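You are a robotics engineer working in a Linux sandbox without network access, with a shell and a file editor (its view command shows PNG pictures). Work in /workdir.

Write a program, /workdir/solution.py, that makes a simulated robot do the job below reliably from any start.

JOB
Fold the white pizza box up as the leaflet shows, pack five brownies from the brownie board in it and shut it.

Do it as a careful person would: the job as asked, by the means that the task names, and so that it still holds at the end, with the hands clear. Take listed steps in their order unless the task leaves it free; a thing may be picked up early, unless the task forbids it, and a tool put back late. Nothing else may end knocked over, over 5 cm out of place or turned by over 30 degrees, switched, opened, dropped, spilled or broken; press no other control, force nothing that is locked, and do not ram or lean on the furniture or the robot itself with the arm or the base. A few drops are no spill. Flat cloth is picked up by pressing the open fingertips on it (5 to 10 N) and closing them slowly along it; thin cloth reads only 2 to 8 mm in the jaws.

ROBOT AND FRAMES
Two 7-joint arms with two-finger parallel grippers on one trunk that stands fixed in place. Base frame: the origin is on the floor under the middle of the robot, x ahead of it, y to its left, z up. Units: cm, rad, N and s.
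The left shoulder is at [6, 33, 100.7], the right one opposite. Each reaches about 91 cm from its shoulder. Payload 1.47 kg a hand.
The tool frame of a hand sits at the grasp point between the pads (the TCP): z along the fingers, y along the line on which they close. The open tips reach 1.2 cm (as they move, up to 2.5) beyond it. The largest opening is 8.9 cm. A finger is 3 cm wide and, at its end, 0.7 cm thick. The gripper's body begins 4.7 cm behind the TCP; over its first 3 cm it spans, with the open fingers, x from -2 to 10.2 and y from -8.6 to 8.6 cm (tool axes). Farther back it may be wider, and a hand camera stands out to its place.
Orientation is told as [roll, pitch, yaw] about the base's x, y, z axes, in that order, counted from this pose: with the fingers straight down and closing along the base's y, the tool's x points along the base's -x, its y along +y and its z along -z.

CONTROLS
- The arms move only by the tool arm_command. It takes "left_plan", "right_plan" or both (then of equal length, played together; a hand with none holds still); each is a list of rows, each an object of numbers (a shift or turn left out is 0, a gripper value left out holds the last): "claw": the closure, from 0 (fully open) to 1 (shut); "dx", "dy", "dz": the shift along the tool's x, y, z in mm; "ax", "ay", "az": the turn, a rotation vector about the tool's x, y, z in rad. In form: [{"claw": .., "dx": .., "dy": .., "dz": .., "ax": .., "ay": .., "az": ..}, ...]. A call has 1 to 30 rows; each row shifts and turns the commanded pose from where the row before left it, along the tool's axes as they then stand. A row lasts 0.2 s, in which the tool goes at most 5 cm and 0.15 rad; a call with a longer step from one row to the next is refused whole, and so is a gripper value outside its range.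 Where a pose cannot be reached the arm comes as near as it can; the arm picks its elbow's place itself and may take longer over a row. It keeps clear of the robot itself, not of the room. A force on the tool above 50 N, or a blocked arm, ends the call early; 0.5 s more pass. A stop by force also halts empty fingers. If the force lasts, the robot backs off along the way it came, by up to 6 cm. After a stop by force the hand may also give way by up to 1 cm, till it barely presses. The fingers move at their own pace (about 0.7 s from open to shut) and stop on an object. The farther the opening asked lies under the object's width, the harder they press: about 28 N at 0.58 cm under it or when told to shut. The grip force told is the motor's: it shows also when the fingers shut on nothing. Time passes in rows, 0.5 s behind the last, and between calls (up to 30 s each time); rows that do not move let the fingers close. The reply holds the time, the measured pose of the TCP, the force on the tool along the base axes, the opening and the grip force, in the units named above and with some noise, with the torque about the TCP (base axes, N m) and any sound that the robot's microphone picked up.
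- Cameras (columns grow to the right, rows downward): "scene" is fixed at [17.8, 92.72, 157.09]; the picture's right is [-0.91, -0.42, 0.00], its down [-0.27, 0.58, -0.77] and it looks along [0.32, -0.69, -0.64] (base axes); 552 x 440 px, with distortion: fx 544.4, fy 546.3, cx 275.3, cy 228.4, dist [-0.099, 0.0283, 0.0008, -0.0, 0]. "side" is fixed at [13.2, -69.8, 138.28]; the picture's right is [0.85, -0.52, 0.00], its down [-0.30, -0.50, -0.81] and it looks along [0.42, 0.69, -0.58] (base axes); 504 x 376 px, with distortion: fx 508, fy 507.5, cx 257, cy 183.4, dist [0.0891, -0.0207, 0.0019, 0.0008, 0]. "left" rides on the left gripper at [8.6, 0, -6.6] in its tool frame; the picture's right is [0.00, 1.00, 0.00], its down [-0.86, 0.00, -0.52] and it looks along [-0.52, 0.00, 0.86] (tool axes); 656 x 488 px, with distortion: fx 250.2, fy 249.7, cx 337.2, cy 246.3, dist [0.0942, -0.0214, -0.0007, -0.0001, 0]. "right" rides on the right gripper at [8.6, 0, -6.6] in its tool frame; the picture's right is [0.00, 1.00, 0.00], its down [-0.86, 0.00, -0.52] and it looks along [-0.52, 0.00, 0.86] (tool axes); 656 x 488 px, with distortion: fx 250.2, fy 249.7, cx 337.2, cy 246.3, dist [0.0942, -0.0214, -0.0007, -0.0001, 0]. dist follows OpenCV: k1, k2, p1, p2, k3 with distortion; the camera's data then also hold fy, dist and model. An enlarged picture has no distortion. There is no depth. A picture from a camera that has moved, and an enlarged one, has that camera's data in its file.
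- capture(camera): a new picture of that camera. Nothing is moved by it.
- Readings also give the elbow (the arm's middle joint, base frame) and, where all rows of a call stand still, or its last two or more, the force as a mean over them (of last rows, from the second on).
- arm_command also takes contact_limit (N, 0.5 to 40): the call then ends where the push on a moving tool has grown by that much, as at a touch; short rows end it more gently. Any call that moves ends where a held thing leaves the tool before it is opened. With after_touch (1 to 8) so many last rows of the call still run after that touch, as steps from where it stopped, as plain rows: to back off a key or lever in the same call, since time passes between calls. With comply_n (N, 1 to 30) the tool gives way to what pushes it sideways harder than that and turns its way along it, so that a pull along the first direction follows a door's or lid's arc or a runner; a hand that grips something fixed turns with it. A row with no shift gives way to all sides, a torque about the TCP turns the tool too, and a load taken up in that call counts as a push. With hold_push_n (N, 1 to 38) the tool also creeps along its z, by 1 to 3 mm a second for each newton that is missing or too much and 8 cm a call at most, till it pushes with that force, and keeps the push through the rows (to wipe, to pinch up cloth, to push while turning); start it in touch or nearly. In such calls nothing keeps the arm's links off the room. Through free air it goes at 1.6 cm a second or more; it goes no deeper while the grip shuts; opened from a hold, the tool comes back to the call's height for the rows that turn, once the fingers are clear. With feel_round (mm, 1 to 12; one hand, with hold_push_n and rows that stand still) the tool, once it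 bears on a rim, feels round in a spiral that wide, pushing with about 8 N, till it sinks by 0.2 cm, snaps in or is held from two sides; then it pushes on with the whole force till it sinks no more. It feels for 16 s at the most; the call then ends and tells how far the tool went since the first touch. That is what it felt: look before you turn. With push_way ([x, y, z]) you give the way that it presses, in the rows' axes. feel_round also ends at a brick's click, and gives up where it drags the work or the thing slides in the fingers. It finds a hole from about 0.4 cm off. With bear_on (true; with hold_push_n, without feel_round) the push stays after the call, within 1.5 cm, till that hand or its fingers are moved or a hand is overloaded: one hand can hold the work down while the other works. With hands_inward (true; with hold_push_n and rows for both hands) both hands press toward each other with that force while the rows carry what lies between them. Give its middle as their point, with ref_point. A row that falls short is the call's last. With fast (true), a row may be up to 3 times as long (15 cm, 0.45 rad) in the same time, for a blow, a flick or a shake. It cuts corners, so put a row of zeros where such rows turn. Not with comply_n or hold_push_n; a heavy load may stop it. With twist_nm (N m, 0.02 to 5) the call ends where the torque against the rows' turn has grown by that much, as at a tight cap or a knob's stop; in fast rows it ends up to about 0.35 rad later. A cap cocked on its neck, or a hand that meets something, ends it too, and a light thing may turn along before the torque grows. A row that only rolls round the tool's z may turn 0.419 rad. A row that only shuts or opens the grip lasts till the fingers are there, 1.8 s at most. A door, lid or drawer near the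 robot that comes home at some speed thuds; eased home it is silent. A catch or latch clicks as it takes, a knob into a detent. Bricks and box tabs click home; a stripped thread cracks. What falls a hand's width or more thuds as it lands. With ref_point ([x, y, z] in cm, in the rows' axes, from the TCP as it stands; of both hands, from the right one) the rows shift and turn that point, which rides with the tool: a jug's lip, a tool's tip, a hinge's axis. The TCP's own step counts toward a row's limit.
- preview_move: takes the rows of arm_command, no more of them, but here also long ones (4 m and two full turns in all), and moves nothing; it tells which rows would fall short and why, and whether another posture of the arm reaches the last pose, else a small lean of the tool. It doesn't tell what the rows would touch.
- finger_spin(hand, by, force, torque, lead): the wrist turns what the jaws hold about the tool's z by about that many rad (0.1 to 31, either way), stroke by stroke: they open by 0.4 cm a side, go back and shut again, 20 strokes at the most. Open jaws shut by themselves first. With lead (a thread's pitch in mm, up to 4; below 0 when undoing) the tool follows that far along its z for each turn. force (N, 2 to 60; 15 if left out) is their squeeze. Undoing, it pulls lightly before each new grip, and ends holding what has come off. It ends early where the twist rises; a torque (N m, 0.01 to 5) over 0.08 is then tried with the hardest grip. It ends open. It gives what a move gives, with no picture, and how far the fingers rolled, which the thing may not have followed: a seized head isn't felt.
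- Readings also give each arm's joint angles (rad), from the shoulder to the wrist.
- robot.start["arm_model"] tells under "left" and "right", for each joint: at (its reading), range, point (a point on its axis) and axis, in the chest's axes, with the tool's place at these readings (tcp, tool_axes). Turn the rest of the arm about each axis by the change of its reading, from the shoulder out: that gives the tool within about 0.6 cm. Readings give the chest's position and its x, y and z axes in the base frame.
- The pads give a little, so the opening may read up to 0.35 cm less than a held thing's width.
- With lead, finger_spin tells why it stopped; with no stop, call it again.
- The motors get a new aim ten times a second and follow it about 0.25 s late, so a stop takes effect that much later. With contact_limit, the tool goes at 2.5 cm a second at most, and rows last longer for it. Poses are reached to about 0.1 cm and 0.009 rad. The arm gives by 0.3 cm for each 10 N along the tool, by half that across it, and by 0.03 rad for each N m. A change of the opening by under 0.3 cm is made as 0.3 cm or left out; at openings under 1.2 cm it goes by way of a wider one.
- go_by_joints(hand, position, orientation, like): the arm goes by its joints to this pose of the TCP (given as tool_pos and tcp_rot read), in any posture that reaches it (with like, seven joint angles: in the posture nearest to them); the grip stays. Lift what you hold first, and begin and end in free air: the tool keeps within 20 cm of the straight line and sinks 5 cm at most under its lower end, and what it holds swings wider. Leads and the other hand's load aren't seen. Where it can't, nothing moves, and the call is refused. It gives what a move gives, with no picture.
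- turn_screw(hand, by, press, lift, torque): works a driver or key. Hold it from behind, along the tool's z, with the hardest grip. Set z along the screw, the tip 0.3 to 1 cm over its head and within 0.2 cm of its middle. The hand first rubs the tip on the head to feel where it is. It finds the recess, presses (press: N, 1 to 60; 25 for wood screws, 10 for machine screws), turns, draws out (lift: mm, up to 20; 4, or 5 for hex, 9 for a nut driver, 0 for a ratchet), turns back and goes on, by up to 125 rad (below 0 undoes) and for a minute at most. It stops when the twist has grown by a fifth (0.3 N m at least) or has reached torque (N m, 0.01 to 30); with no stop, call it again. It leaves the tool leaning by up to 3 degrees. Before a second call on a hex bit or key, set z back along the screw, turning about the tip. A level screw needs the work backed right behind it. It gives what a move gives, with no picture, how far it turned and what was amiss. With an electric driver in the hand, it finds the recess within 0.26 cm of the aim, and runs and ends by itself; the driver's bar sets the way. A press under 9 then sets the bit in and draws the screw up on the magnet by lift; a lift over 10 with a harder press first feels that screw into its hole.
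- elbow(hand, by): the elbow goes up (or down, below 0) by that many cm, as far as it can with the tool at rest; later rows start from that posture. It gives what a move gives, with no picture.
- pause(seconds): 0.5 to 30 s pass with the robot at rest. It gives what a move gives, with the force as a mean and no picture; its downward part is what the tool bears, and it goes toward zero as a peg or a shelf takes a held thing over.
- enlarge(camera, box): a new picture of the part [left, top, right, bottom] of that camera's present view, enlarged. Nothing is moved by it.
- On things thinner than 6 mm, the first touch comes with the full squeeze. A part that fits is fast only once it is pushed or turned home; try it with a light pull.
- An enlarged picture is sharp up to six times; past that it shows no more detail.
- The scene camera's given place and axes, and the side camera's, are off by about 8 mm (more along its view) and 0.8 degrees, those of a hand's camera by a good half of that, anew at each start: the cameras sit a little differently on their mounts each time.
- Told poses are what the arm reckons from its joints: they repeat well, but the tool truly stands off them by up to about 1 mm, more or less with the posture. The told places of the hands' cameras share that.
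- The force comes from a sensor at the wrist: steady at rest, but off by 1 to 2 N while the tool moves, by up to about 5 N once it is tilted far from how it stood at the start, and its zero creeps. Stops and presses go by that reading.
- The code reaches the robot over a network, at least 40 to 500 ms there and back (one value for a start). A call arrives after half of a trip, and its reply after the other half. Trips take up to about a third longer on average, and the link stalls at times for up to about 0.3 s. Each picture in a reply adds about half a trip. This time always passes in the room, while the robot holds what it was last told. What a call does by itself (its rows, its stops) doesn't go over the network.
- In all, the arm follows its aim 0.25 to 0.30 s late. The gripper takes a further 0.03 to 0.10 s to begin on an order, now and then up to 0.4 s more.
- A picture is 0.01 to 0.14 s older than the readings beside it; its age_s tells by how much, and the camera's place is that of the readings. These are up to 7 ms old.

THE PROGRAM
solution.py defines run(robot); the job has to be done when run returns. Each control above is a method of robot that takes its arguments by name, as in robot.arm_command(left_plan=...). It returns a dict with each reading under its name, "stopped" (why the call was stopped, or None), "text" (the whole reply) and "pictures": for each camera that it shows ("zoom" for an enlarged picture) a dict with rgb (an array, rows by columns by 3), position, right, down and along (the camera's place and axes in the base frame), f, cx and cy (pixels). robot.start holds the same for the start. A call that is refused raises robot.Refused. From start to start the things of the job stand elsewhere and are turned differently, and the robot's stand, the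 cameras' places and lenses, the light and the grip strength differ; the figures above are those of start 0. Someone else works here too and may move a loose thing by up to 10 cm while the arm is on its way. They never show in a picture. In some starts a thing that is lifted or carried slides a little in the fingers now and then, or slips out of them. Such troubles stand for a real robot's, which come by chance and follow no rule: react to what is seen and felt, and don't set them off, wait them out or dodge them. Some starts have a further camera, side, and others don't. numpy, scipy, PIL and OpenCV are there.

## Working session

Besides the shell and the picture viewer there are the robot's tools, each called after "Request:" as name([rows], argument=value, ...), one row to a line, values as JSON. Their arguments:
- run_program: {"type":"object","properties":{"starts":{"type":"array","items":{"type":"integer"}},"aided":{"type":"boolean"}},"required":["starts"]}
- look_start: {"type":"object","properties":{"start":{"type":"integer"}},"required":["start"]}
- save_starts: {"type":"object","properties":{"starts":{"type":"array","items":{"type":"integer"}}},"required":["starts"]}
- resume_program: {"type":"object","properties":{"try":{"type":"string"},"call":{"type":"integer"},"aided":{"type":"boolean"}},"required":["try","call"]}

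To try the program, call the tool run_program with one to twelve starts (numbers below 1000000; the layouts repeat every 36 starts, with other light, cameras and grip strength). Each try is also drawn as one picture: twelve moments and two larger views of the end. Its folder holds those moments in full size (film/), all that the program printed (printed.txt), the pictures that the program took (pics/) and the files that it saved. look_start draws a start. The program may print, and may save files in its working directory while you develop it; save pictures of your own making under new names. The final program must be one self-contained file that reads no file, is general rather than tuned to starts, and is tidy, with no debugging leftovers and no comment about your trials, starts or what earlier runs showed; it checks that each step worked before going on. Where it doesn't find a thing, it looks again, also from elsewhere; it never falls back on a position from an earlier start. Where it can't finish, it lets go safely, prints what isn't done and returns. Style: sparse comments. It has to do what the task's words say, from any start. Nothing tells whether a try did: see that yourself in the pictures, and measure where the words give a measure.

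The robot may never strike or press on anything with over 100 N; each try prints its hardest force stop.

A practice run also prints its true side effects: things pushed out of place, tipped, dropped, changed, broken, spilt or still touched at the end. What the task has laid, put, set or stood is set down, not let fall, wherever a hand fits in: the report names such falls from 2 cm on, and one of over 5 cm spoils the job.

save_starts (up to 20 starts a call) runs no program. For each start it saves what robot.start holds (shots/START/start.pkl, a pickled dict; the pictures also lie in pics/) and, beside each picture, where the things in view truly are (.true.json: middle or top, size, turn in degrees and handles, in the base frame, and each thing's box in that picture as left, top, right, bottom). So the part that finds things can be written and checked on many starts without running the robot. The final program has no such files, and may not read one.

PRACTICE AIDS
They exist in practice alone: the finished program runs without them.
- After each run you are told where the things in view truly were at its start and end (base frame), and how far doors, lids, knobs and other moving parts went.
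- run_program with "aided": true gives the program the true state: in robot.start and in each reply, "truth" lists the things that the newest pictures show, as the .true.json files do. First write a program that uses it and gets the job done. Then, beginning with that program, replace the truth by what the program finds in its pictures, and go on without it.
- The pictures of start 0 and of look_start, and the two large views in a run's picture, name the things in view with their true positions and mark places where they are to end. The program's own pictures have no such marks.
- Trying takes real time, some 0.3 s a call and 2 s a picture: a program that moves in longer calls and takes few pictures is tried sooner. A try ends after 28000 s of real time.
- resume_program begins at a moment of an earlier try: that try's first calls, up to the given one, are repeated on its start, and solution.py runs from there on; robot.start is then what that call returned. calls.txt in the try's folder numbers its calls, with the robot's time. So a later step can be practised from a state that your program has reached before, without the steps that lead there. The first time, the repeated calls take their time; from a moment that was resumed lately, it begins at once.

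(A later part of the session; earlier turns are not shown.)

```bash
cd /workdir && ./T 081 108 15 230; ./T 081 108 8 200; ./T 081 108 13 220 | tail -3
```

```text
== 15 shut the lid call 358 robot 617s real 1059s
[359] 623 l(0.05 33.73 2.80) F(-0 0 0) w0.00 r(-0.04 -10.91 2.00) F(0 -0 -0) w5.98   El[17,38,128,-0.4,0.2,0.1]
[360] 626 l(0.12 18.25 18.79) F(-0 0 0) w0.00   El[4,31,130,-0.2,-0.2,0.3]
[361] 628 l(0.12 5.33 17.51) F(-0 1 0) w0.00  
[362] 630 l(0.06 -2.11 9.37) F(-1 0 1) w0.00   El[16,30,128,0.1,0.2,0.6]
[363] 633 l(0.14 9.16 5.67) F(-1 -4 23) w0.00  
[364] 635 r(-0.08 -14.02 6.84) F(-0 0 -0) w5.98 |l F(-1 -4 23)   Er[12,-31,130,0.3,0.0,0.1]
[365] 638 r(-0.05 -10.43 5.27) F(-0 -14 1) w5.98 |l F(-1 3 24)  
[366] 639 r(-0.17 -10.45 4.66) F(1 -12 3) w6.05 g0.5 |l F(-1 2 25)  
[367] 641 l(0.08 0.05 8.80) F(-1 5 4) w0.00 |r F(1 -5 1)  
[368] 642 l(0.10 -0.19 8.32) F(-2 5 7) w0.00 |r F(0 -6 1)  
[369] 642 l(0.09 -0.28 8.10) F(-4 8 14) w0.00 |r F(1 -6 1)  
[370] 643 l(0.10 -0.29 8.07) F(-11 14 29) w0.00 |r F(1 -6 0)  
[371] 644 l(0.13 -0.31 8.03) F(-15 17 41) w0.00 |r F(2 -6 -0)  
[372] 645 r(-0.04 -10.81 5.40) F(2 -2 0) w5.98  stopped in row 3 (left hand): the force on the tool passed its limit at 50 N (the readings
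PRINT shut the lid: stopped in row 3 (left hand): the force on the tool passed its limit at 50 N (the readings are from after the stop)
[373] 647 l(0.53 -0.64 7.77) F(-0 1 1) w0.00 r(-0.33 -10.75 5.36) F(0 0 -0) w7.53  
[374] 648 l(0.91 -0.40 13.95) F(-1 0 0) w0.00 r(-0.58 -10.76 13.97) F(0 0 -0) w7.53  
[375] 651 l(3.29 17.24 16.96) F(-1 0 0) w0.00 r(2.82 -14.93 16.91) F(0 0 -1) w0.00   El[9,31,130,-0.1,-0.1,0.5]
  LOOK True 168/254 10.2s at [43.92  2.76 73.97] -1.7 true [] bw=91 fbe=89 ffe=90 fs=89 fW=96 flap=47 fw=88 iw=87 lid=13 nbe=89 nfe=90 ns=90 nW=94 wt=91
[378] 666 l(0.31 10.65 19.01) F(-0 0 0) w0.00 r(-0.32 -10.86 1.90) F(1 -1 -1) w5.98  
[379] 668 l(1.80 2.96 16.93) F(0 4 2) w0.00  stopped in row 8 (left hand): the force on the tool passed its limit at 62 N (the readings
PRINT shut the lid: stopped in row 8 (left hand): the force on the tool passed its limit at 62 N (the readings are from after the stop)
[380] 670 l(1.86 2.80 16.80) F(-1 3 2) w0.00 r(0.24 -12.44 1.95) F(1 -2 -1) w7.53  
[381] 671 l(1.89 2.64 17.09) F(-0 1 0) w0.00 r(0.20 -12.47 14.04) F(0 -1 -0) w7.53  
[382] 674 l(3.03 16.91 16.79) F(-0 0 0) w0.00 r(2.97 -14.94 17.01) F(0 0 -1) w0.00  
  LOOK True 98/184 8.7s at [45.38  2.94 73.97] -3.7 true [] bw=89 fbe=89 ffe=90 fs=90 fW=96 flap=47 fw=97 iw=87 lid=10 nbe=89 nfe=90 ns=89 nW=102 wt=91
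PRINT Stopped: could not shut the lid. Not done: shut the lid
[385] 685 l(0.99 16.61 16.56) F(-1 0 0) w0.00 r(2.06 -15.05 17.00) F(0 0 -0) w0.00  
[386] 686 l(1.06 16.46 16.91) F(-1 0 0) w0.00 r(2.04 -14.99 17.45) F(1 -0 -0) w0.00  
== 8 make room for the lid call 152 robot 274s real 501s
[153] 278 r(1.51 -9.47 2.66) F(-0 -0 -0) w3.46   Er[20,-22,125,0.6,0.4,0.0]
[154] 280 r(1.16 -9.33 2.66) F(0 0 2) w0.94 g28.2  
[155] 281 r(0.36 -18.41 2.65) F(-0 2 2) w0.94 g27.6  
[156] 282 r(1.21 -9.32 2.65) F(0 0 -0) w3.43  
[157] 284 r(1.15 -9.39 10.04) F(0 0 -0) w3.43   Er[14,-28,129,0.5,0.1,0.0]
[158] 285 l(3.14 16.96 17.00) F(-0 -0 -0) w0.00 r(2.99 -15.02 17.10) F(-0 0 -0) w0.00   El[10,32,130,0.6,-0.1,-0.3]
  LOOK True 245/306 0.2s at [44.2   0.88 73.97] 0.1 true [] ffe=90 fs=89 fw=88 iw=99 nfe=90 ns=89 wt=88
[247] 470 r(1.21 -9.41 9.97) F(-0 -1 0) w3.43  
[248] 472 l(3.05 17.02 16.87) F(-1 -0 0) w0.00 r(2.95 -15.02 17.00) F(-0 -0 -0) w0.00   Er[10,-32,130,1.0,-0.0,-0.5]
  LOOK True 269/327 0.6s at [44.26  0.77 73.97] -0.3 true [] bw=19 fbe=89 ffe=90 fs=89 fW=94 flap=47 fw=88 iw=93 lid=-2 nbe=91 nfe=90 ns=89 nW=95 wt=94
```

```bash
cd /workdir && ./T 081 103 11 220; ./T 081 112 11 220; ./T 081 101 1 220
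```

```text
== 11 near wing up call 188 robot 350s real 634s
[189] 356 l(-12.95 30.04 14.04) F(-1 -0 -0) w0.00 r(2.94 13.92 11.99) F(0 -0 0) w0.00   El[-2,40,128,0.5,-0.5,-0.5] Er[22,-22,123,0.6,0.5,0.1]
[190] 358 r(2.91 21.99 1.50) F(0 -0 -0) w0.00   Er[25,-16,115,0.7,0.9,0.1]
[191] 360 r(3.03 22.02 0.35) F(5 -2 18) w0.00  
[192] 362 bear_on give 3.66 l(-12.97 30.03 14.06) F(-0 -0 -0) w0.00 r(3.03 22.02 0.33) F(7 -1 26) w0.00
[193] 364 l(-15.44 25.53 0.78) F(0 0 0) w0.00 |r F(7 -2 26)   El[8,35,130,0.7,-0.2,-0.5]
[194] 366 l(-15.39 25.51 -0.04) F(-5 1 13) w0.00 |r F(7 -1 26)  
[195] 367 l(-14.80 25.44 -0.03) F(-1 -0 0) w0.00  stopped in row 2 (left hand): the force on the tool passed its limit at 57 N (the readings
PRINT fold the near wing up: stopped in row 2 (left hand): the force on the tool passed its limit at 57 N (the readings are from after the stop)
[196] 368 ease_off l(-14.79 25.45 -0.03) F(-0 -0 -0) w0.00 r(5.51 22.53 5.07) F(-0 -0 0) w0.00
[197] 370 l(-14.79 25.44 -0.03) F(-2 1 3) w0.00 r(5.50 22.52 5.07) F(-0 -0 -0) w0.00  
[198] 371 l(-14.81 25.40 13.88) F(-0 0 0) w0.00 r(5.54 22.56 13.97) F(0 0 0) w0.00   El[-2,41,128,0.6,-0.6,-0.4]
[199] 375 l(-2.81 15.95 16.75) F(-1 -0 -0) w0.00 r(3.00 -14.95 17.07) F(-0 0 -0) w0.00   El[10,32,130,0.7,-0.1,-0.3] Er[15,-29,129,0.6,0.2,-0.2]
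  LOOK True 252/297 0.9s at [49.89  0.89 73.99] -0.0 true [] fbe=91 ffe=90 fs=90 flap=46 fw=89 iw=93 nbe=89 nfe=90 ns=89 wt=95
[202] 379 l(-13.03 29.98 13.79) F(-0 -0 -0) w0.00 r(3.11 13.96 12.05) F(-0 -0 0) w0.00   El[-2,40,128,0.5,-0.5,-0.5] Er[22,-22,123,0.6,0.5,0.1]
[203] 382 r(3.06 22.03 1.48) F(0 0 0) w0.00   Er[26,-16,115,0.7,0.9,0.1]
[204] 384 r(2.94 21.97 0.34) F(5 -1 17) w0.00  
[205] 386 bear_on give 3.66 l(-13.06 29.96 13.82) F(-0 -0 -0) w0.00 r(2.94 21.96 0.32) F(7 -2 26) w0.00
[206] 388 l(-15.45 25.45 0.49) F(-0 -0 -1) w0.00 |r F(7 -2 27)   El[8,35,130,0.7,-0.1,-0.5]
[207] 389 l(-15.44 25.43 -0.04) F(-5 0 11) w0.00 |r F(7 -2 26)  
[208] 390 l(-14.57 25.50 -0.03) F(-7 1 7) w0.00 |r F(7 -2 26)  
[209] 391 l(-14.45 25.56 -0.06) F(-20 1 2) w0.00 |r F(8 -1 26)  
[210] 392 l(-14.38 25.59 0.28) F(-19 4 -1) w0.00 |r F(9 -1 25)  
[211] 394 l(-14.17 25.61 0.89) F(-20 3 -1) w0.00 |r F(10 -0 25)  
[212] 395 l(-14.04 25.60 1.35) F(-20 3 1) w0.00 |r F(10 -1 25)  
[213] 396 l(-13.79 25.62 2.03) F(-19 3 4) w0.00 |r F(10 -0 25)  
[214] 398 l(-15.48 25.46 0.27) F(-0 0 0) w0.00 |r F(9 -1 26)  
[215] 402 l(-7.01 25.40 1.46) F(-1 -1 5) w0.00 |r F(10 -0 25)   El[13,30,130,0.7,0.1,-0.5]
[217] 409 l(-15.32 25.47 8.03) F(-0 -0 -0) w0.00 |r F(10 -1 25)   El[1,40,129,0.6,-0.4,-0.5]
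[218] 411 ease_off l(-15.24 25.49 8.07) F(-0 0 -0) w0.00 r(3.89 22.08 2.30) F(-0 0 0) w0.00
[219] 412 r(3.83 22.06 9.98) F(-0 -0 -0) w0.00  
[220] 414 l(-7.94 30.03 15.06) F(-0 -0 0) w0.00 r(-0.13 -0.02 14.94) F(-1 0 -0) w0.00   Er[16,-23,127,0.8,0.3,-0.2]
[221] 416 l(-2.75 16.20 17.11) F(0 0 0) w0.00 r(2.88 -14.82 16.94) F(-1 -0 -0) w0.00   El[9,32,130,0.8,-0.1,-0.4] Er[14,-28,129,0.7,0.2,-0.3]
  LOOK True 222/267 0.9s at [49.73  0.83 73.99] -0.6 true [] fbe=91 ffe=90 fs=89 flap=44 fw=88 iw=92 nbe=89 nfe=90 ns=89 nW=93 wt=96
== 11 near wing up call 186 robot 337s real 601s
[187] 345 l(-12.95 30.07 14.08) F(-0 0 0) w0.00 r(2.98 14.03 12.08) F(0 -0 0) w0.00   El[0,38,129,0.5,-0.4,-0.4] Er[20,-19,122,0.8,0.6,-0.2]
[188] 346 r(3.01 22.00 1.52) F(-0 -0 0) w0.00   Er[24,-13,114,0.9,0.9,-0.1]
[189] 348 r(2.91 22.01 0.31) F(4 -2 18) w0.00  
[190] 350 bear_on give 3.68 l(-12.99 30.05 14.09) F(0 0 0) w0.00 r(2.90 22.00 0.29) F(6 -3 26) w0.00
[191] 352 l(-15.49 25.57 0.76) F(0 -0 0) w0.00 |r F(6 -3 26)   El[9,34,130,0.6,-0.1,-0.4]
[192] 354 l(-15.37 25.57 -0.10) F(-5 3 10) w0.00 |r F(6 -3 26)  
[193] 355 l(-14.81 25.46 -0.08) F(-1 0 2) w0.00  stopped in row 2 (left hand): the force on the tool passed its limit at 50 N (the readings
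PRINT fold the near wing up: stopped in row 2 (left hand): the force on the tool passed its limit at 50 N (the readings are from after the stop)
[194] 356 ease_off l(-14.81 25.46 -0.08) F(-0 1 2) w0.00 r(5.35 22.44 5.08) F(-0 0 0) w0.00
[195] 358 l(-14.81 25.46 -0.08) F(-1 1 3) w0.00 r(5.33 22.46 5.09) F(-0 0 -0) w0.00  
[196] 359 l(-14.82 25.52 13.78) F(-0 0 0) w0.00 r(5.33 22.50 13.96) F(0 0 -0) w0.00   El[-1,39,129,0.6,-0.5,-0.3]
[197] 363 l(-2.80 16.03 16.79) F(-0 -0 0) w0.00 r(3.09 -14.95 16.99) F(0 -0 0) w0.00   El[11,31,130,0.6,-0.0,-0.3] Er[15,-27,128,0.8,0.2,-0.5]
  LOOK True 236/293 0.9s at [51.47  0.75 74.03] -0.5 true [] fbe=90 ffe=90 fs=90 flap=44 fw=89 iw=95 nbe=90 nfe=90 ns=89 wt=95
[200] 366 l(-13.00 30.02 13.80) F(-0 -0 -0) w0.00 r(3.06 14.08 11.98) F(0 -0 0) w0.00   El[0,38,129,0.5,-0.4,-0.4] Er[21,-19,122,0.8,0.6,-0.2]
[201] 369 r(3.05 22.02 1.43) F(-0 0 -0) w0.00   Er[24,-13,114,0.9,0.9,-0.1]
[202] 370 r(2.90 22.00 0.31) F(5 -0 17) w0.00  
[203] 373 bear_on give 3.68 l(-13.00 30.00 13.84) F(-0 0 0) w0.00 r(2.90 21.99 0.29) F(6 -2 26) w0.00
[204] 374 l(-15.42 25.53 0.52) F(-0 -0 0) w0.00 |r F(6 -2 26)   El[9,33,130,0.6,-0.1,-0.4]
[205] 376 l(-15.39 25.53 -0.11) F(-2 1 6) w0.00 |r F(6 -2 26)  
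[206] 377 l(-14.53 25.51 -0.12) F(-7 0 7) w0.00 |r F(7 -2 26)  
[207] 378 l(-14.34 25.57 -0.10) F(-19 3 2) w0.00 |r F(8 -1 25)  
[208] 379 l(-14.19 25.62 0.22) F(-19 2 -1) w0.00 |r F(10 -1 24)  
[209] 380 l(-14.02 25.65 0.82) F(-19 3 -2) w0.00 |r F(11 -0 24)  
[210] 381 l(-13.96 25.63 1.21) F(-19 4 -1) w0.00 |r F(11 -0 24)  
[211] 383 l(-13.67 25.63 1.89) F(-21 2 4) w0.00 |r F(11 -0 24)  
[212] 385 l(-15.29 25.49 0.30) F(0 -0 -0) w0.00 |r F(9 -1 25)  
[213] 388 l(-6.83 25.41 1.47) F(0 -1 5) w0.00 |r F(10 -1 24)   El[14,30,129,0.6,0.1,-0.4]
[215] 396 l(-15.22 25.51 8.02) F(0 0 -0) w0.00 |r F(9 -1 25)   El[2,37,130,0.5,-0.4,-0.3]
[216] 398 ease_off l(-15.14 25.52 8.01) F(0 0 -0) w0.00 r(3.85 22.13 2.36) F(0 -0 0) w0.00
[217] 399 r(3.88 22.12 10.06) F(-0 0 0) w0.00  
[218] 401 l(-8.01 30.00 15.03) F(0 0 -0) w0.00 r(0.01 0.04 14.97) F(-0 -0 0) w0.00   Er[16,-21,126,1.1,0.4,-0.5]
[219] 402 l(-2.84 15.96 17.02) F(0 0 -0) w0.00 r(2.97 -14.90 16.95) F(-0 0 0) w0.00   El[11,31,130,0.6,-0.0,-0.3] Er[15,-26,128,0.9,0.2,-0.6]
  LOOK True 241/297 0.9s at [51.36  0.68 74.03] -1.1 true [] fbe=89 ffe=90 fs=90 flap=43 fw=90 iw=95 nbe=90 nfe=90 ns=89 nW=92 wt=94
== 1 lay it out call 15 robot 31s real 48s
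  COVERED 0.0
[16] 37 l(-2.00 31.09 1.19) F(0 0 -0) w0.00 r(-2.01 -8.89 1.18) F(-0 -1 0) w0.00   Er[22,-22,124,0.6,0.5,-0.1]
[17] 39 l(-2.23 30.98 0.22) F(-2 0 13) w0.00 r(-2.10 -9.06 0.26) F(-2 -2 17) w0.00  
[18] 41 l(-8.43 34.23 0.26) F(-0 -0 2) w0.00 r(-5.87 -6.07 0.29) F(0 1 -0) w0.00  stopped in row 5 (left hand): the force on the tool passed its limit at 50 N (the readings
PRINT move the box to a free place: stopped in row 5 (left hand): the force on the tool passed its limit at 50 N (the readings are from after the stop)
[19] 43 l(-8.31 34.16 0.23) F(-0 1 3) w0.00 r(-5.85 -6.04 0.28) F(-0 1 2) w0.00  
[20] 44 l(-8.30 33.98 13.81) F(-0 -0 -0) w0.00 r(-5.86 -6.11 13.91) F(0 0 -0) w0.00   El[10,34,130,0.0,-0.0,-0.2] Er[16,-25,128,0.7,0.3,-0.1]
[21] 47 l(3.00 16.82 16.86) F(0 -0 0) w0.00 r(3.00 -15.02 17.01) F(1 0 -0) w0.00   El[19,30,128,0.2,0.3,0.0]
  LOOK True 262/276 1.6s at [51.52  8.23 73.98] -1.8 true [] 
  COVERED 0.0
[24] 52 l(-1.97 30.85 0.89) F(-0 -0 0) w0.00 r(-2.00 -8.98 1.00) F(-0 0 -0) w0.00   Er[21,-21,124,0.7,0.5,-0.0]
[25] 54 l(-2.18 30.95 0.23) F(-3 -2 14) w0.00 r(-2.08 -9.17 0.26) F(-2 -2 16) w0.00  
[26] 56 l(-5.95 32.71 0.23) F(3 -3 12) w0.00 r(-4.28 -7.46 0.28) F(6 -3 13) w0.00  
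[27] 57 l(-2.51 31.14 10.05) F(1 0 -0) w0.00 r(-1.97 -9.16 9.93) F(0 -0 -0) w0.00   El[10,34,130,-0.0,-0.0,-0.2]
[28] 60 l(2.90 17.13 16.92) F(0 -0 0) w0.00 r(3.01 -14.99 16.98) F(0 -0 -0) w0.00   Er[16,-26,128,0.6,0.3,-0.1]
  LOOK True 245/257 0.2s at [49.46  9.98 73.98] -0.1 true [] 
```

View /workdir/runs/081_start108/film.png

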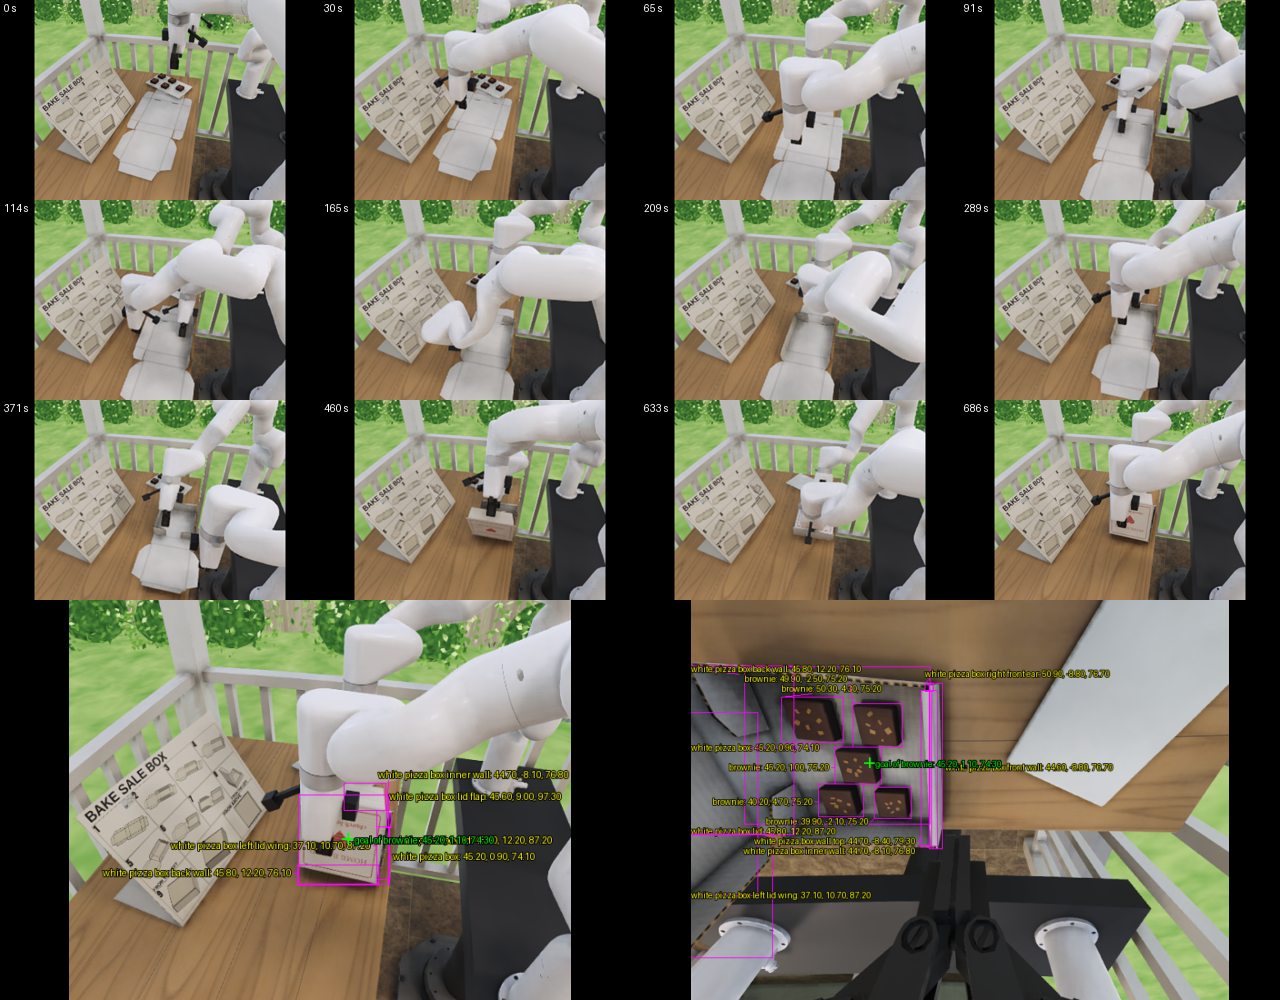

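```bash
cd /workdir && for s in 107 105 103 110 109; do ./T 081 $s 15 170 | sed -n '1,16p'; ./T 081 $s 14 200 | grep LOOK | tail -1; done; ./T 081 108 14 200 | grep -E 'LOOK|BROWN'; ls runs/081_start108 runs/081_start108/film | head -80
```

```text
== 15 shut the lid call 348 robot 687s real 1106s
[349] 694 l(0.03 33.69 3.14) F(0 1 -0) w0.00 r(-0.03 -10.92 2.06) F(-0 -0 -0) w6.01   El[17,38,128,-0.5,0.2,0.1] Er[17,-30,128,0.2,0.2,0.2]
[350] 698 l(0.12 18.26 18.83) F(0 1 -1) w0.00   El[4,30,130,-0.3,-0.3,0.4]
[351] 700 l(0.07 5.24 17.58) F(-0 2 -0) w0.00  
[352] 702 l(0.02 -2.14 9.57) F(0 1 0) w0.00   El[16,30,128,-0.0,0.2,0.7]
[353] 705 l(0.04 9.13 5.62) F(0 -2 18) w0.00  
[354] 707 r(-0.09 -13.96 6.87) F(-0 -0 -0) w6.01 |l F(0 -3 17)  
[355] 710 r(-0.06 -9.80 5.32) F(-0 -3 -1) w6.01 |l F(-1 0 19)  
[356] 712 r(-0.13 -9.81 4.94) F(1 -3 4) w6.04 g1.8 |l F(-0 -1 18)  
[357] 714 l(0.04 -0.17 8.94) F(0 5 3) w0.00 |r F(0 -3 4)  
[358] 715 l(0.04 -0.41 8.44) F(-1 5 5) w0.00 |r F(1 -3 4)  
[359] 716 l(0.05 -0.63 7.75) F(-1 2 3) w0.00 |r F(0 -3 5)  
[360] 717 l(0.06 -0.73 7.27) F(-0 3 4) w0.00 |r F(0 -3 5)  
[361] 718 l(0.08 -0.78 6.81) F(-1 5 8) w0.00 |r F(1 -2 4)  
[362] 720 r(-0.05 -16.37 12.46) F(-0 -0 -0) w6.01   Er[8,-32,130,0.2,-0.1,0.1]
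[363] 722 l(0.09 -0.95 5.37) F(-3 3 18) w0.00  
  LOOK True 149/178 0.1s at [44.34  1.01 74.03] -0.0 true [] bw=17 fbe=90 ffe=90 fs=89 fW=93 flap=49 fw=89 iw=86 lid=1 nbe=90 nfe=90 ns=89 nW=94 wt=94
== 15 shut the lid call 360 robot 664s real 1077s
[361] 670 l(-0.15 33.81 2.71) F(-2 -1 1) w0.00 r(0.00 -10.96 1.98) F(0 -0 0) w6.00   El[21,37,126,-0.3,0.4,-0.1]
[362] 674 l(-0.08 18.29 18.89) F(-1 -0 0) w0.00   El[9,32,130,0.0,-0.1,0.1]
[363] 675 l(-0.07 5.27 17.61) F(-1 0 0) w0.00  
[364] 678 l(-0.08 -2.07 9.44) F(-1 -1 1) w0.00   El[18,28,127,0.3,0.3,0.3]
[365] 681 l(-0.01 9.09 5.70) F(-1 -5 20) w0.00  
[366] 683 r(0.08 -13.94 6.92) F(0 -0 0) w6.00 |l F(-0 -4 19)  
[367] 686 r(0.08 -9.87 5.36) F(1 -3 -1) w6.00 |l F(-1 -2 20)  
[368] 687 r(0.01 -9.79 4.98) F(1 -2 5) w6.04 g0.8 |l F(-1 -3 19)  
[369] 689 l(-0.08 -0.15 8.97) F(-2 2 3) w0.00 |r F(1 -2 6)  
[370] 690 l(-0.08 -0.38 8.45) F(-2 3 5) w0.00 |r F(0 -2 6)  
[371] 691 l(-0.08 -0.56 7.84) F(-1 2 4) w0.00 |r F(0 -2 6)  
[372] 692 l(-0.05 -0.70 7.27) F(-2 2 5) w0.00 |r F(0 -2 6)  
[373] 693 l(-0.05 -0.73 6.85) F(-3 4 9) w0.00 |r F(1 -2 6)  
[374] 695 r(0.04 -16.28 12.44) F(-0 -0 0) w6.00   Er[12,-31,130,0.5,0.0,-0.2]
[375] 697 l(0.03 -0.95 5.48) F(-3 0 18) w0.00  
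  LOOK True 143/161 0.2s at [49.09  1.   73.97] -0.8 true [] bw=17 fbe=90 ffe=90 fs=89 fW=95 flap=48 fw=88 iw=94 lid=1 nbe=91 nfe=90 ns=89 nW=96 wt=98
== 15 shut the lid call 366 robot 637s real 1076s
[367] 643 l(-0.04 33.44 3.10) F(1 1 -0) w0.00 r(-0.01 -10.88 2.09) F(-0 -0 0) w5.99   El[21,37,126,-0.2,0.4,-0.1]
[368] 646 l(-0.07 17.99 18.90) F(0 1 -0) w0.00   El[10,32,130,0.1,-0.1,0.1]
[369] 648 l(-0.06 4.99 17.69) F(1 1 -0) w0.00  
[370] 650 l(-0.09 -2.39 9.53) F(0 1 1) w0.00   El[19,27,127,0.3,0.3,0.3]
[371] 653 l(-0.04 8.94 5.74) F(1 -3 18) w0.00  
[372] 655 r(-0.02 -13.96 6.91) F(0 1 0) w5.99 |l F(0 -2 19)  
[373] 658 r(-0.04 -9.82 5.27) F(-0 -3 -1) w5.99 |l F(-1 -1 20)  
[374] 659 r(-0.13 -9.85 4.93) F(0 -3 6) w6.05 |l F(-0 -1 19)  
[375] 661 l(-0.09 -0.41 8.98) F(1 3 2) w0.00 |r F(-0 -2 6)  
[376] 662 l(-0.10 -0.68 8.57) F(-0 3 4) w0.00 |r F(-0 -2 5)  
[377] 663 l(-0.10 -0.89 7.85) F(0 3 3) w0.00 |r F(-1 -2 6)  
[378] 664 l(-0.10 -0.96 7.38) F(-1 3 5) w0.00 |r F(-1 -2 6)  
[379] 665 l(-0.10 -1.02 6.98) F(-2 5 9) w0.00 |r F(-1 -2 5)  
[380] 666 r(-0.04 -16.35 12.45) F(-0 0 -0) w5.99   Er[12,-30,130,0.8,0.1,-0.5]
[381] 668 l(-0.03 -1.21 5.44) F(-2 2 16) w0.00  
  LOOK True 142/160 0.1s at [49.85  0.82 73.99] -0.4 true [] bw=17 fbe=91 ffe=90 fs=90 fW=94 flap=48 fw=88 iw=91 lid=2 nbe=89 nfe=90 ns=89 nW=93 wt=99
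== 15 shut the lid call 390 robot 739s real 1187s
[391] 746 l(0.03 33.60 2.82) F(0 -1 -1) w0.00 r(-0.05 -10.91 1.97) F(-0 -0 0) w6.02   El[23,36,125,-0.1,0.5,-0.2]
[392] 749 l(0.01 18.15 18.80) F(-0 0 -1) w0.00   El[13,32,130,0.3,0.1,-0.1]
[393] 751 l(0.04 5.21 17.51) F(0 1 -0) w0.00  
[394] 754 l(0.08 -2.26 9.45) F(-0 0 0) w0.00   El[20,25,126,0.5,0.4,0.1]
[395] 756 l(0.10 8.99 5.76) F(-0 -4 21) w0.00  
[396] 758 r(-0.05 -13.96 6.91) F(-0 0 0) w6.02 |l F(0 -4 21)  
[397] 761 r(-0.11 -9.84 5.25) F(1 -3 -1) w6.02 g0.5 |l F(-1 -1 21)  
[398] 763 r(-0.14 -9.76 5.00) F(1 -3 6) w6.05 g1.2 |l F(0 -2 21)  
[399] 765 l(0.03 -0.35 8.88) F(-0 1 1) w0.00 |r F(1 -1 7)  
[400] 766 l(0.07 -0.50 8.45) F(-1 2 4) w0.00 |r F(1 -1 7)  
[401] 767 l(0.09 -0.63 7.73) F(-0 1 2) w0.00 |r F(0 -3 8)  
[402] 768 l(0.10 -0.77 7.25) F(-1 3 4) w0.00 |r F(0 -3 8)  
[403] 769 l(0.13 -0.79 6.81) F(-2 5 8) w0.00 |r F(0 -3 8)  
[404] 771 r(-0.05 -16.30 12.44) F(0 0 0) w5.82   Er[15,-29,129,0.6,0.2,-0.3]
[405] 773 l(0.07 -1.06 5.48) F(-4 2 18) w0.00  
  LOOK True 117/154 1.0s at [53.05  1.19 73.94] -0.6 true [] bw=17 fbe=92 ffe=98 fs=85 fW=94 flap=49 fw=88 iw=96 lid=1 nbe=90 nfe=90 ns=91 nW=92 wt=91
== 15 shut the lid call 349 robot 646s real 1037s
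[350] 653 l(-0.01 33.80 2.66) F(1 -1 1) w0.00 r(0.00 -10.87 2.05) F(-0 0 -0) w6.01   El[20,37,127,-0.3,0.3,-0.0] Er[19,-28,127,0.4,0.3,-0.1]
[351] 656 l(0.04 18.33 18.93) F(0 0 0) w0.00   El[9,32,130,-0.0,-0.1,0.2]
[352] 658 l(-0.01 5.31 17.69) F(1 0 1) w0.00  
[353] 661 l(-0.03 -2.12 9.67) F(1 -0 1) w0.00   El[18,28,127,0.2,0.3,0.4]
[354] 664 l(0.01 9.13 5.65) F(1 -4 17) w0.00  
[355] 666 r(-0.02 -14.03 6.86) F(-0 1 -0) w6.01 |l F(1 -3 17)  
[356] 669 r(0.01 -9.96 5.28) F(2 -3 -1) w6.01 |l F(-0 -2 18)  
[357] 670 r(-0.06 -9.99 4.87) F(0 -3 5) w6.05 g0.6 |l F(0 -2 17)  
[358] 672 l(0.02 -0.16 9.10) F(0 3 3) w0.00 |r F(1 -2 5)  
[359] 673 l(0.02 -0.42 8.64) F(-0 2 6) w0.00 |r F(-0 -3 6)  
[360] 674 l(0.00 -0.62 7.93) F(1 2 3) w0.00 |r F(0 -2 5)  
[361] 675 l(0.01 -0.75 7.33) F(1 2 4) w0.00 |r F(0 -2 5)  
[362] 676 l(0.04 -0.83 6.93) F(-0 3 6) w0.00 |r F(0 -2 5)  
[363] 679 r(0.02 -16.38 12.45) F(-0 0 -0) w6.01   Er[12,-31,130,0.6,0.0,-0.3]
[364] 681 l(0.03 -0.97 5.38) F(-1 1 16) w0.00  
  LOOK True 148/180 0.2s at [48.96  0.76 74.03] -0.1 true [] bw=16 fbe=90 ffe=90 fs=90 fW=94 flap=47 fw=88 iw=78 lid=1 nbe=91 nfe=90 ns=90 nW=94 wt=92
  LOOK True 148/179 0.1s at [44.15  0.84 73.97] -0.3 true [] bw=17 fbe=89 ffe=90 fs=89 fW=94 flap=47 fw=89 iw=92 nbe=91 nfe=90 ns=90 nW=95 wt=95
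  BROWNIES 0 of 0 0.1s 
  BROWNIES 4 of 0 0.8s 55.7 -26.2 75.0 -22.7 | 60.1 -36.5 75.0 62.0 | 63.3 -29.9 75.0 68.8 | 52.5 -32.8 75.0 61.0
  BROWNIES 5 of 0 1.1s 55.7 -26.2 75.0 -22.7 | 60.1 -36.5 75.0 62.0 | 63.3 -29.9 75.0 68.8 | 46.5 -25.9 75.0 65.9 | 52.5 -32.8 75.0 61.0
  BROWNIES 3 of 0 0.5s 55.7 -26.3 75.0 66.2 | 63.3 -30.0 75.0 68.4 | 59.2 -36.8 74.0 61.3
  BROWNIES 2 of 0 0.5s 63.3 -30.0 75.0 69.3 | 55.7 -26.3 75.0 65.3
  LOOK True 149/180 0.2s at [44.18  0.82 73.97] -0.3 true [] bw=17 fbe=89 ffe=90 fs=89 fW=94 flap=47 fw=89 iw=90 nbe=91 nfe=90 ns=90 nW=95 wt=93
  BROWNIES 1 of 0 0.1s 49.2 4.7 74.3 89.1
  BROWNIES 4 of 0 0.7s 55.7 -26.2 75.0 -22.3 | 60.0 -36.5 75.0 62.2 | 52.5 -32.8 75.0 -29.4 | 50.0 3.6 75.0 90.2
  BROWNIES 5 of 0 1.3s 55.7 -26.2 75.0 -22.3 | 60.0 -36.5 75.0 62.2 | 46.4 -25.9 75.0 65.1 | 52.5 -32.8 75.0 -29.4 | 50.0 3.6 75.0 90.2
  BROWNIES 3 of 0 0.5s 46.4 -26.0 75.0 62.6 | 60.1 -36.6 75.0 62.1 | 52.5 -32.9 75.0 60.5
  BROWNIES 3 of 0 0.4s 52.6 -32.9 75.0 -30.5 | 60.1 -36.5 75.0 -27.0 | 46.3 -25.8 75.0 61.3
  LOOK True 149/179 0.1s at [44.21  0.84 73.97] -0.3 true [] bw=18 fbe=89 ffe=90 fs=89 fW=94 flap=47 fw=89 iw=89 nbe=91 nfe=90 ns=89 nW=95 wt=93
  BROWNIES 2 of 0 0.2s 49.2 -2.1 74.3 0.1 | 49.2 4.7 74.3 -1.8
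  BROWNIES 4 of 0 0.8s 55.7 -26.2 75.0 -21.8 | 52.5 -32.8 75.0 -29.1 | 50.0 3.6 75.0 88.8 | 49.9 -3.0 75.0 1.5
  BROWNIES 5 of 0 1.2s 55.7 -26.2 75.0 -21.8 | 46.4 -25.9 75.0 65.6 | 52.5 -32.8 75.0 -29.1 | 50.0 3.6 75.0 88.8 | 49.9 -3.0 75.0 1.5
  BROWNIES 2 of 0 0.4s 55.7 -26.3 75.0 66.4 | 52.5 -32.8 75.0 59.6
  BROWNIES 2 of 0 0.4s 55.6 -26.3 75.0 67.8 | 51.3 -33.2 74.0 60.4
  LOOK True 149/179 0.2s at [44.19  0.8  73.97] -0.3 true [] bw=17 fbe=89 ffe=90 fs=89 fW=94 flap=46 fw=89 iw=88 lid=1 nbe=91 nfe=90 ns=90 nW=95 wt=93
  BROWNIES 3 of 0 0.3s 44.5 1.1 74.3 -1.3 | 49.2 4.6 74.3 -1.1 | 49.2 -2.1 74.3 0.7
  BROWNIES 4 of 0 0.8s 52.5 -32.8 75.0 60.6 | 45.1 0.3 75.0 -2.6 | 49.9 3.6 75.0 -1.2 | 49.2 -2.2 75.0 1.3
  BROWNIES 5 of 0 1.4s 46.5 -25.9 75.0 65.5 | 52.5 -32.8 75.0 60.6 | 45.1 0.3 75.0 -2.6 | 49.9 3.6 75.0 -1.2 | 49.2 -2.2 75.0 1.3
  BROWNIES 2 of 0 0.3s 52.5 -32.9 75.0 60.8 | 46.5 -25.9 75.0 -26.2
  BROWNIES 2 of 0 0.4s 52.5 -32.9 75.0 60.1 | 46.5 -25.9 75.0 64.1
  LOOK True 149/179 0.2s at [44.22  0.77 73.97] -0.3 true [] bw=17 fbe=89 ffe=90 fs=89 fW=94 flap=46 fw=89 iw=87 lid=1 nbe=91 nfe=90 ns=90 nW=95 wt=93
  BROWNIES 4 of 0 0.4s 38.8 4.7 74.3 -3.4 | 44.3 1.2 74.3 0.0 | 49.3 4.6 74.3 -2.3 | 49.2 -2.2 74.3 -0.3
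  BROWNIES 3 of 0 1.1s 49.2 -2.2 75.0 1.9 | 49.9 3.7 75.0 -2.1 | 45.3 0.4 75.0 -9.5
  BROWNIES 4 of 0 2.0s 46.4 -25.9 75.0 65.3 | 49.2 -2.2 75.0 1.9 | 49.9 3.7 75.0 -2.1 | 45.3 0.4 75.0 -9.5
  BROWNIES 1 of 0 0.7s 46.5 -26.0 75.0 63.8
  BROWNIES 1 of 0 0.7s 46.5 -26.0 75.0 63.5
  LOOK True 149/179 0.2s at [44.19  0.79 73.97] -0.3 true [] bw=17 fbe=89 ffe=90 fs=89 fW=94 flap=45 fw=89 iw=86 lid=1 nbe=91 nfe=90 ns=90 nW=95 wt=92
  BROWNIES 5 of 0 0.8s 38.9 4.7 74.3 87.3 | 44.2 1.2 74.3 -0.9 | 49.2 4.6 74.3 -2.1 | 49.2 -2.2 74.3 -0.4 | 38.8 -2.1 74.3 88.6
runs/081_start108:
calls.txt
film
film.png
log.txt
pics
printed.txt
snap_000l.png
snap_000r.png
snap_003l.png
snap_004r.png
snap_006l.png
snap_007r.png
snap_014l.png
snap_015r.png
snap_017r.png
snap_019r.png
snap_021r.png
snap_031l.png
snap_032r.png
snap_038l.png
snap_039r.png
snap_052l.png
snap_053r.png
snap_073l.png
snap_074r.png
snap_084l.png
snap_085r.png
snap_095l.png
snap_096r.png
snap_115l.png
snap_116r.png
snap_151l.png
snap_152r.png
snap_159l.png
snap_160r.png
snap_174l.png
snap_175r.png
snap_196l.png
snap_197r.png
snap_212l.png
snap_213r.png
snap_235l.png
snap_236r.png
snap_249l.png
snap_250r.png
snap_252r.png
snap_255r.png
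snap_257r.png
snap_260r.png
snap_262r.png
snap_274r.png
snap_276r.png
snap_278r.png
snap_281r.png
snap_283r.png
snap_295r.png
snap_297r.png
snap_299r.png
snap_302r.png
snap_304r.png
snap_316r.png
snap_318r.png
snap_320r.png
snap_323r.png
snap_325r.png
snap_337r.png
snap_339r.png
snap_341r.png
snap_344r.png
snap_346r.png
snap_358r.png
snap_376l.png
snap_377r.png
snap_383l.png
snap_384r.png
solution.py
state.pkl
views.pkl
```

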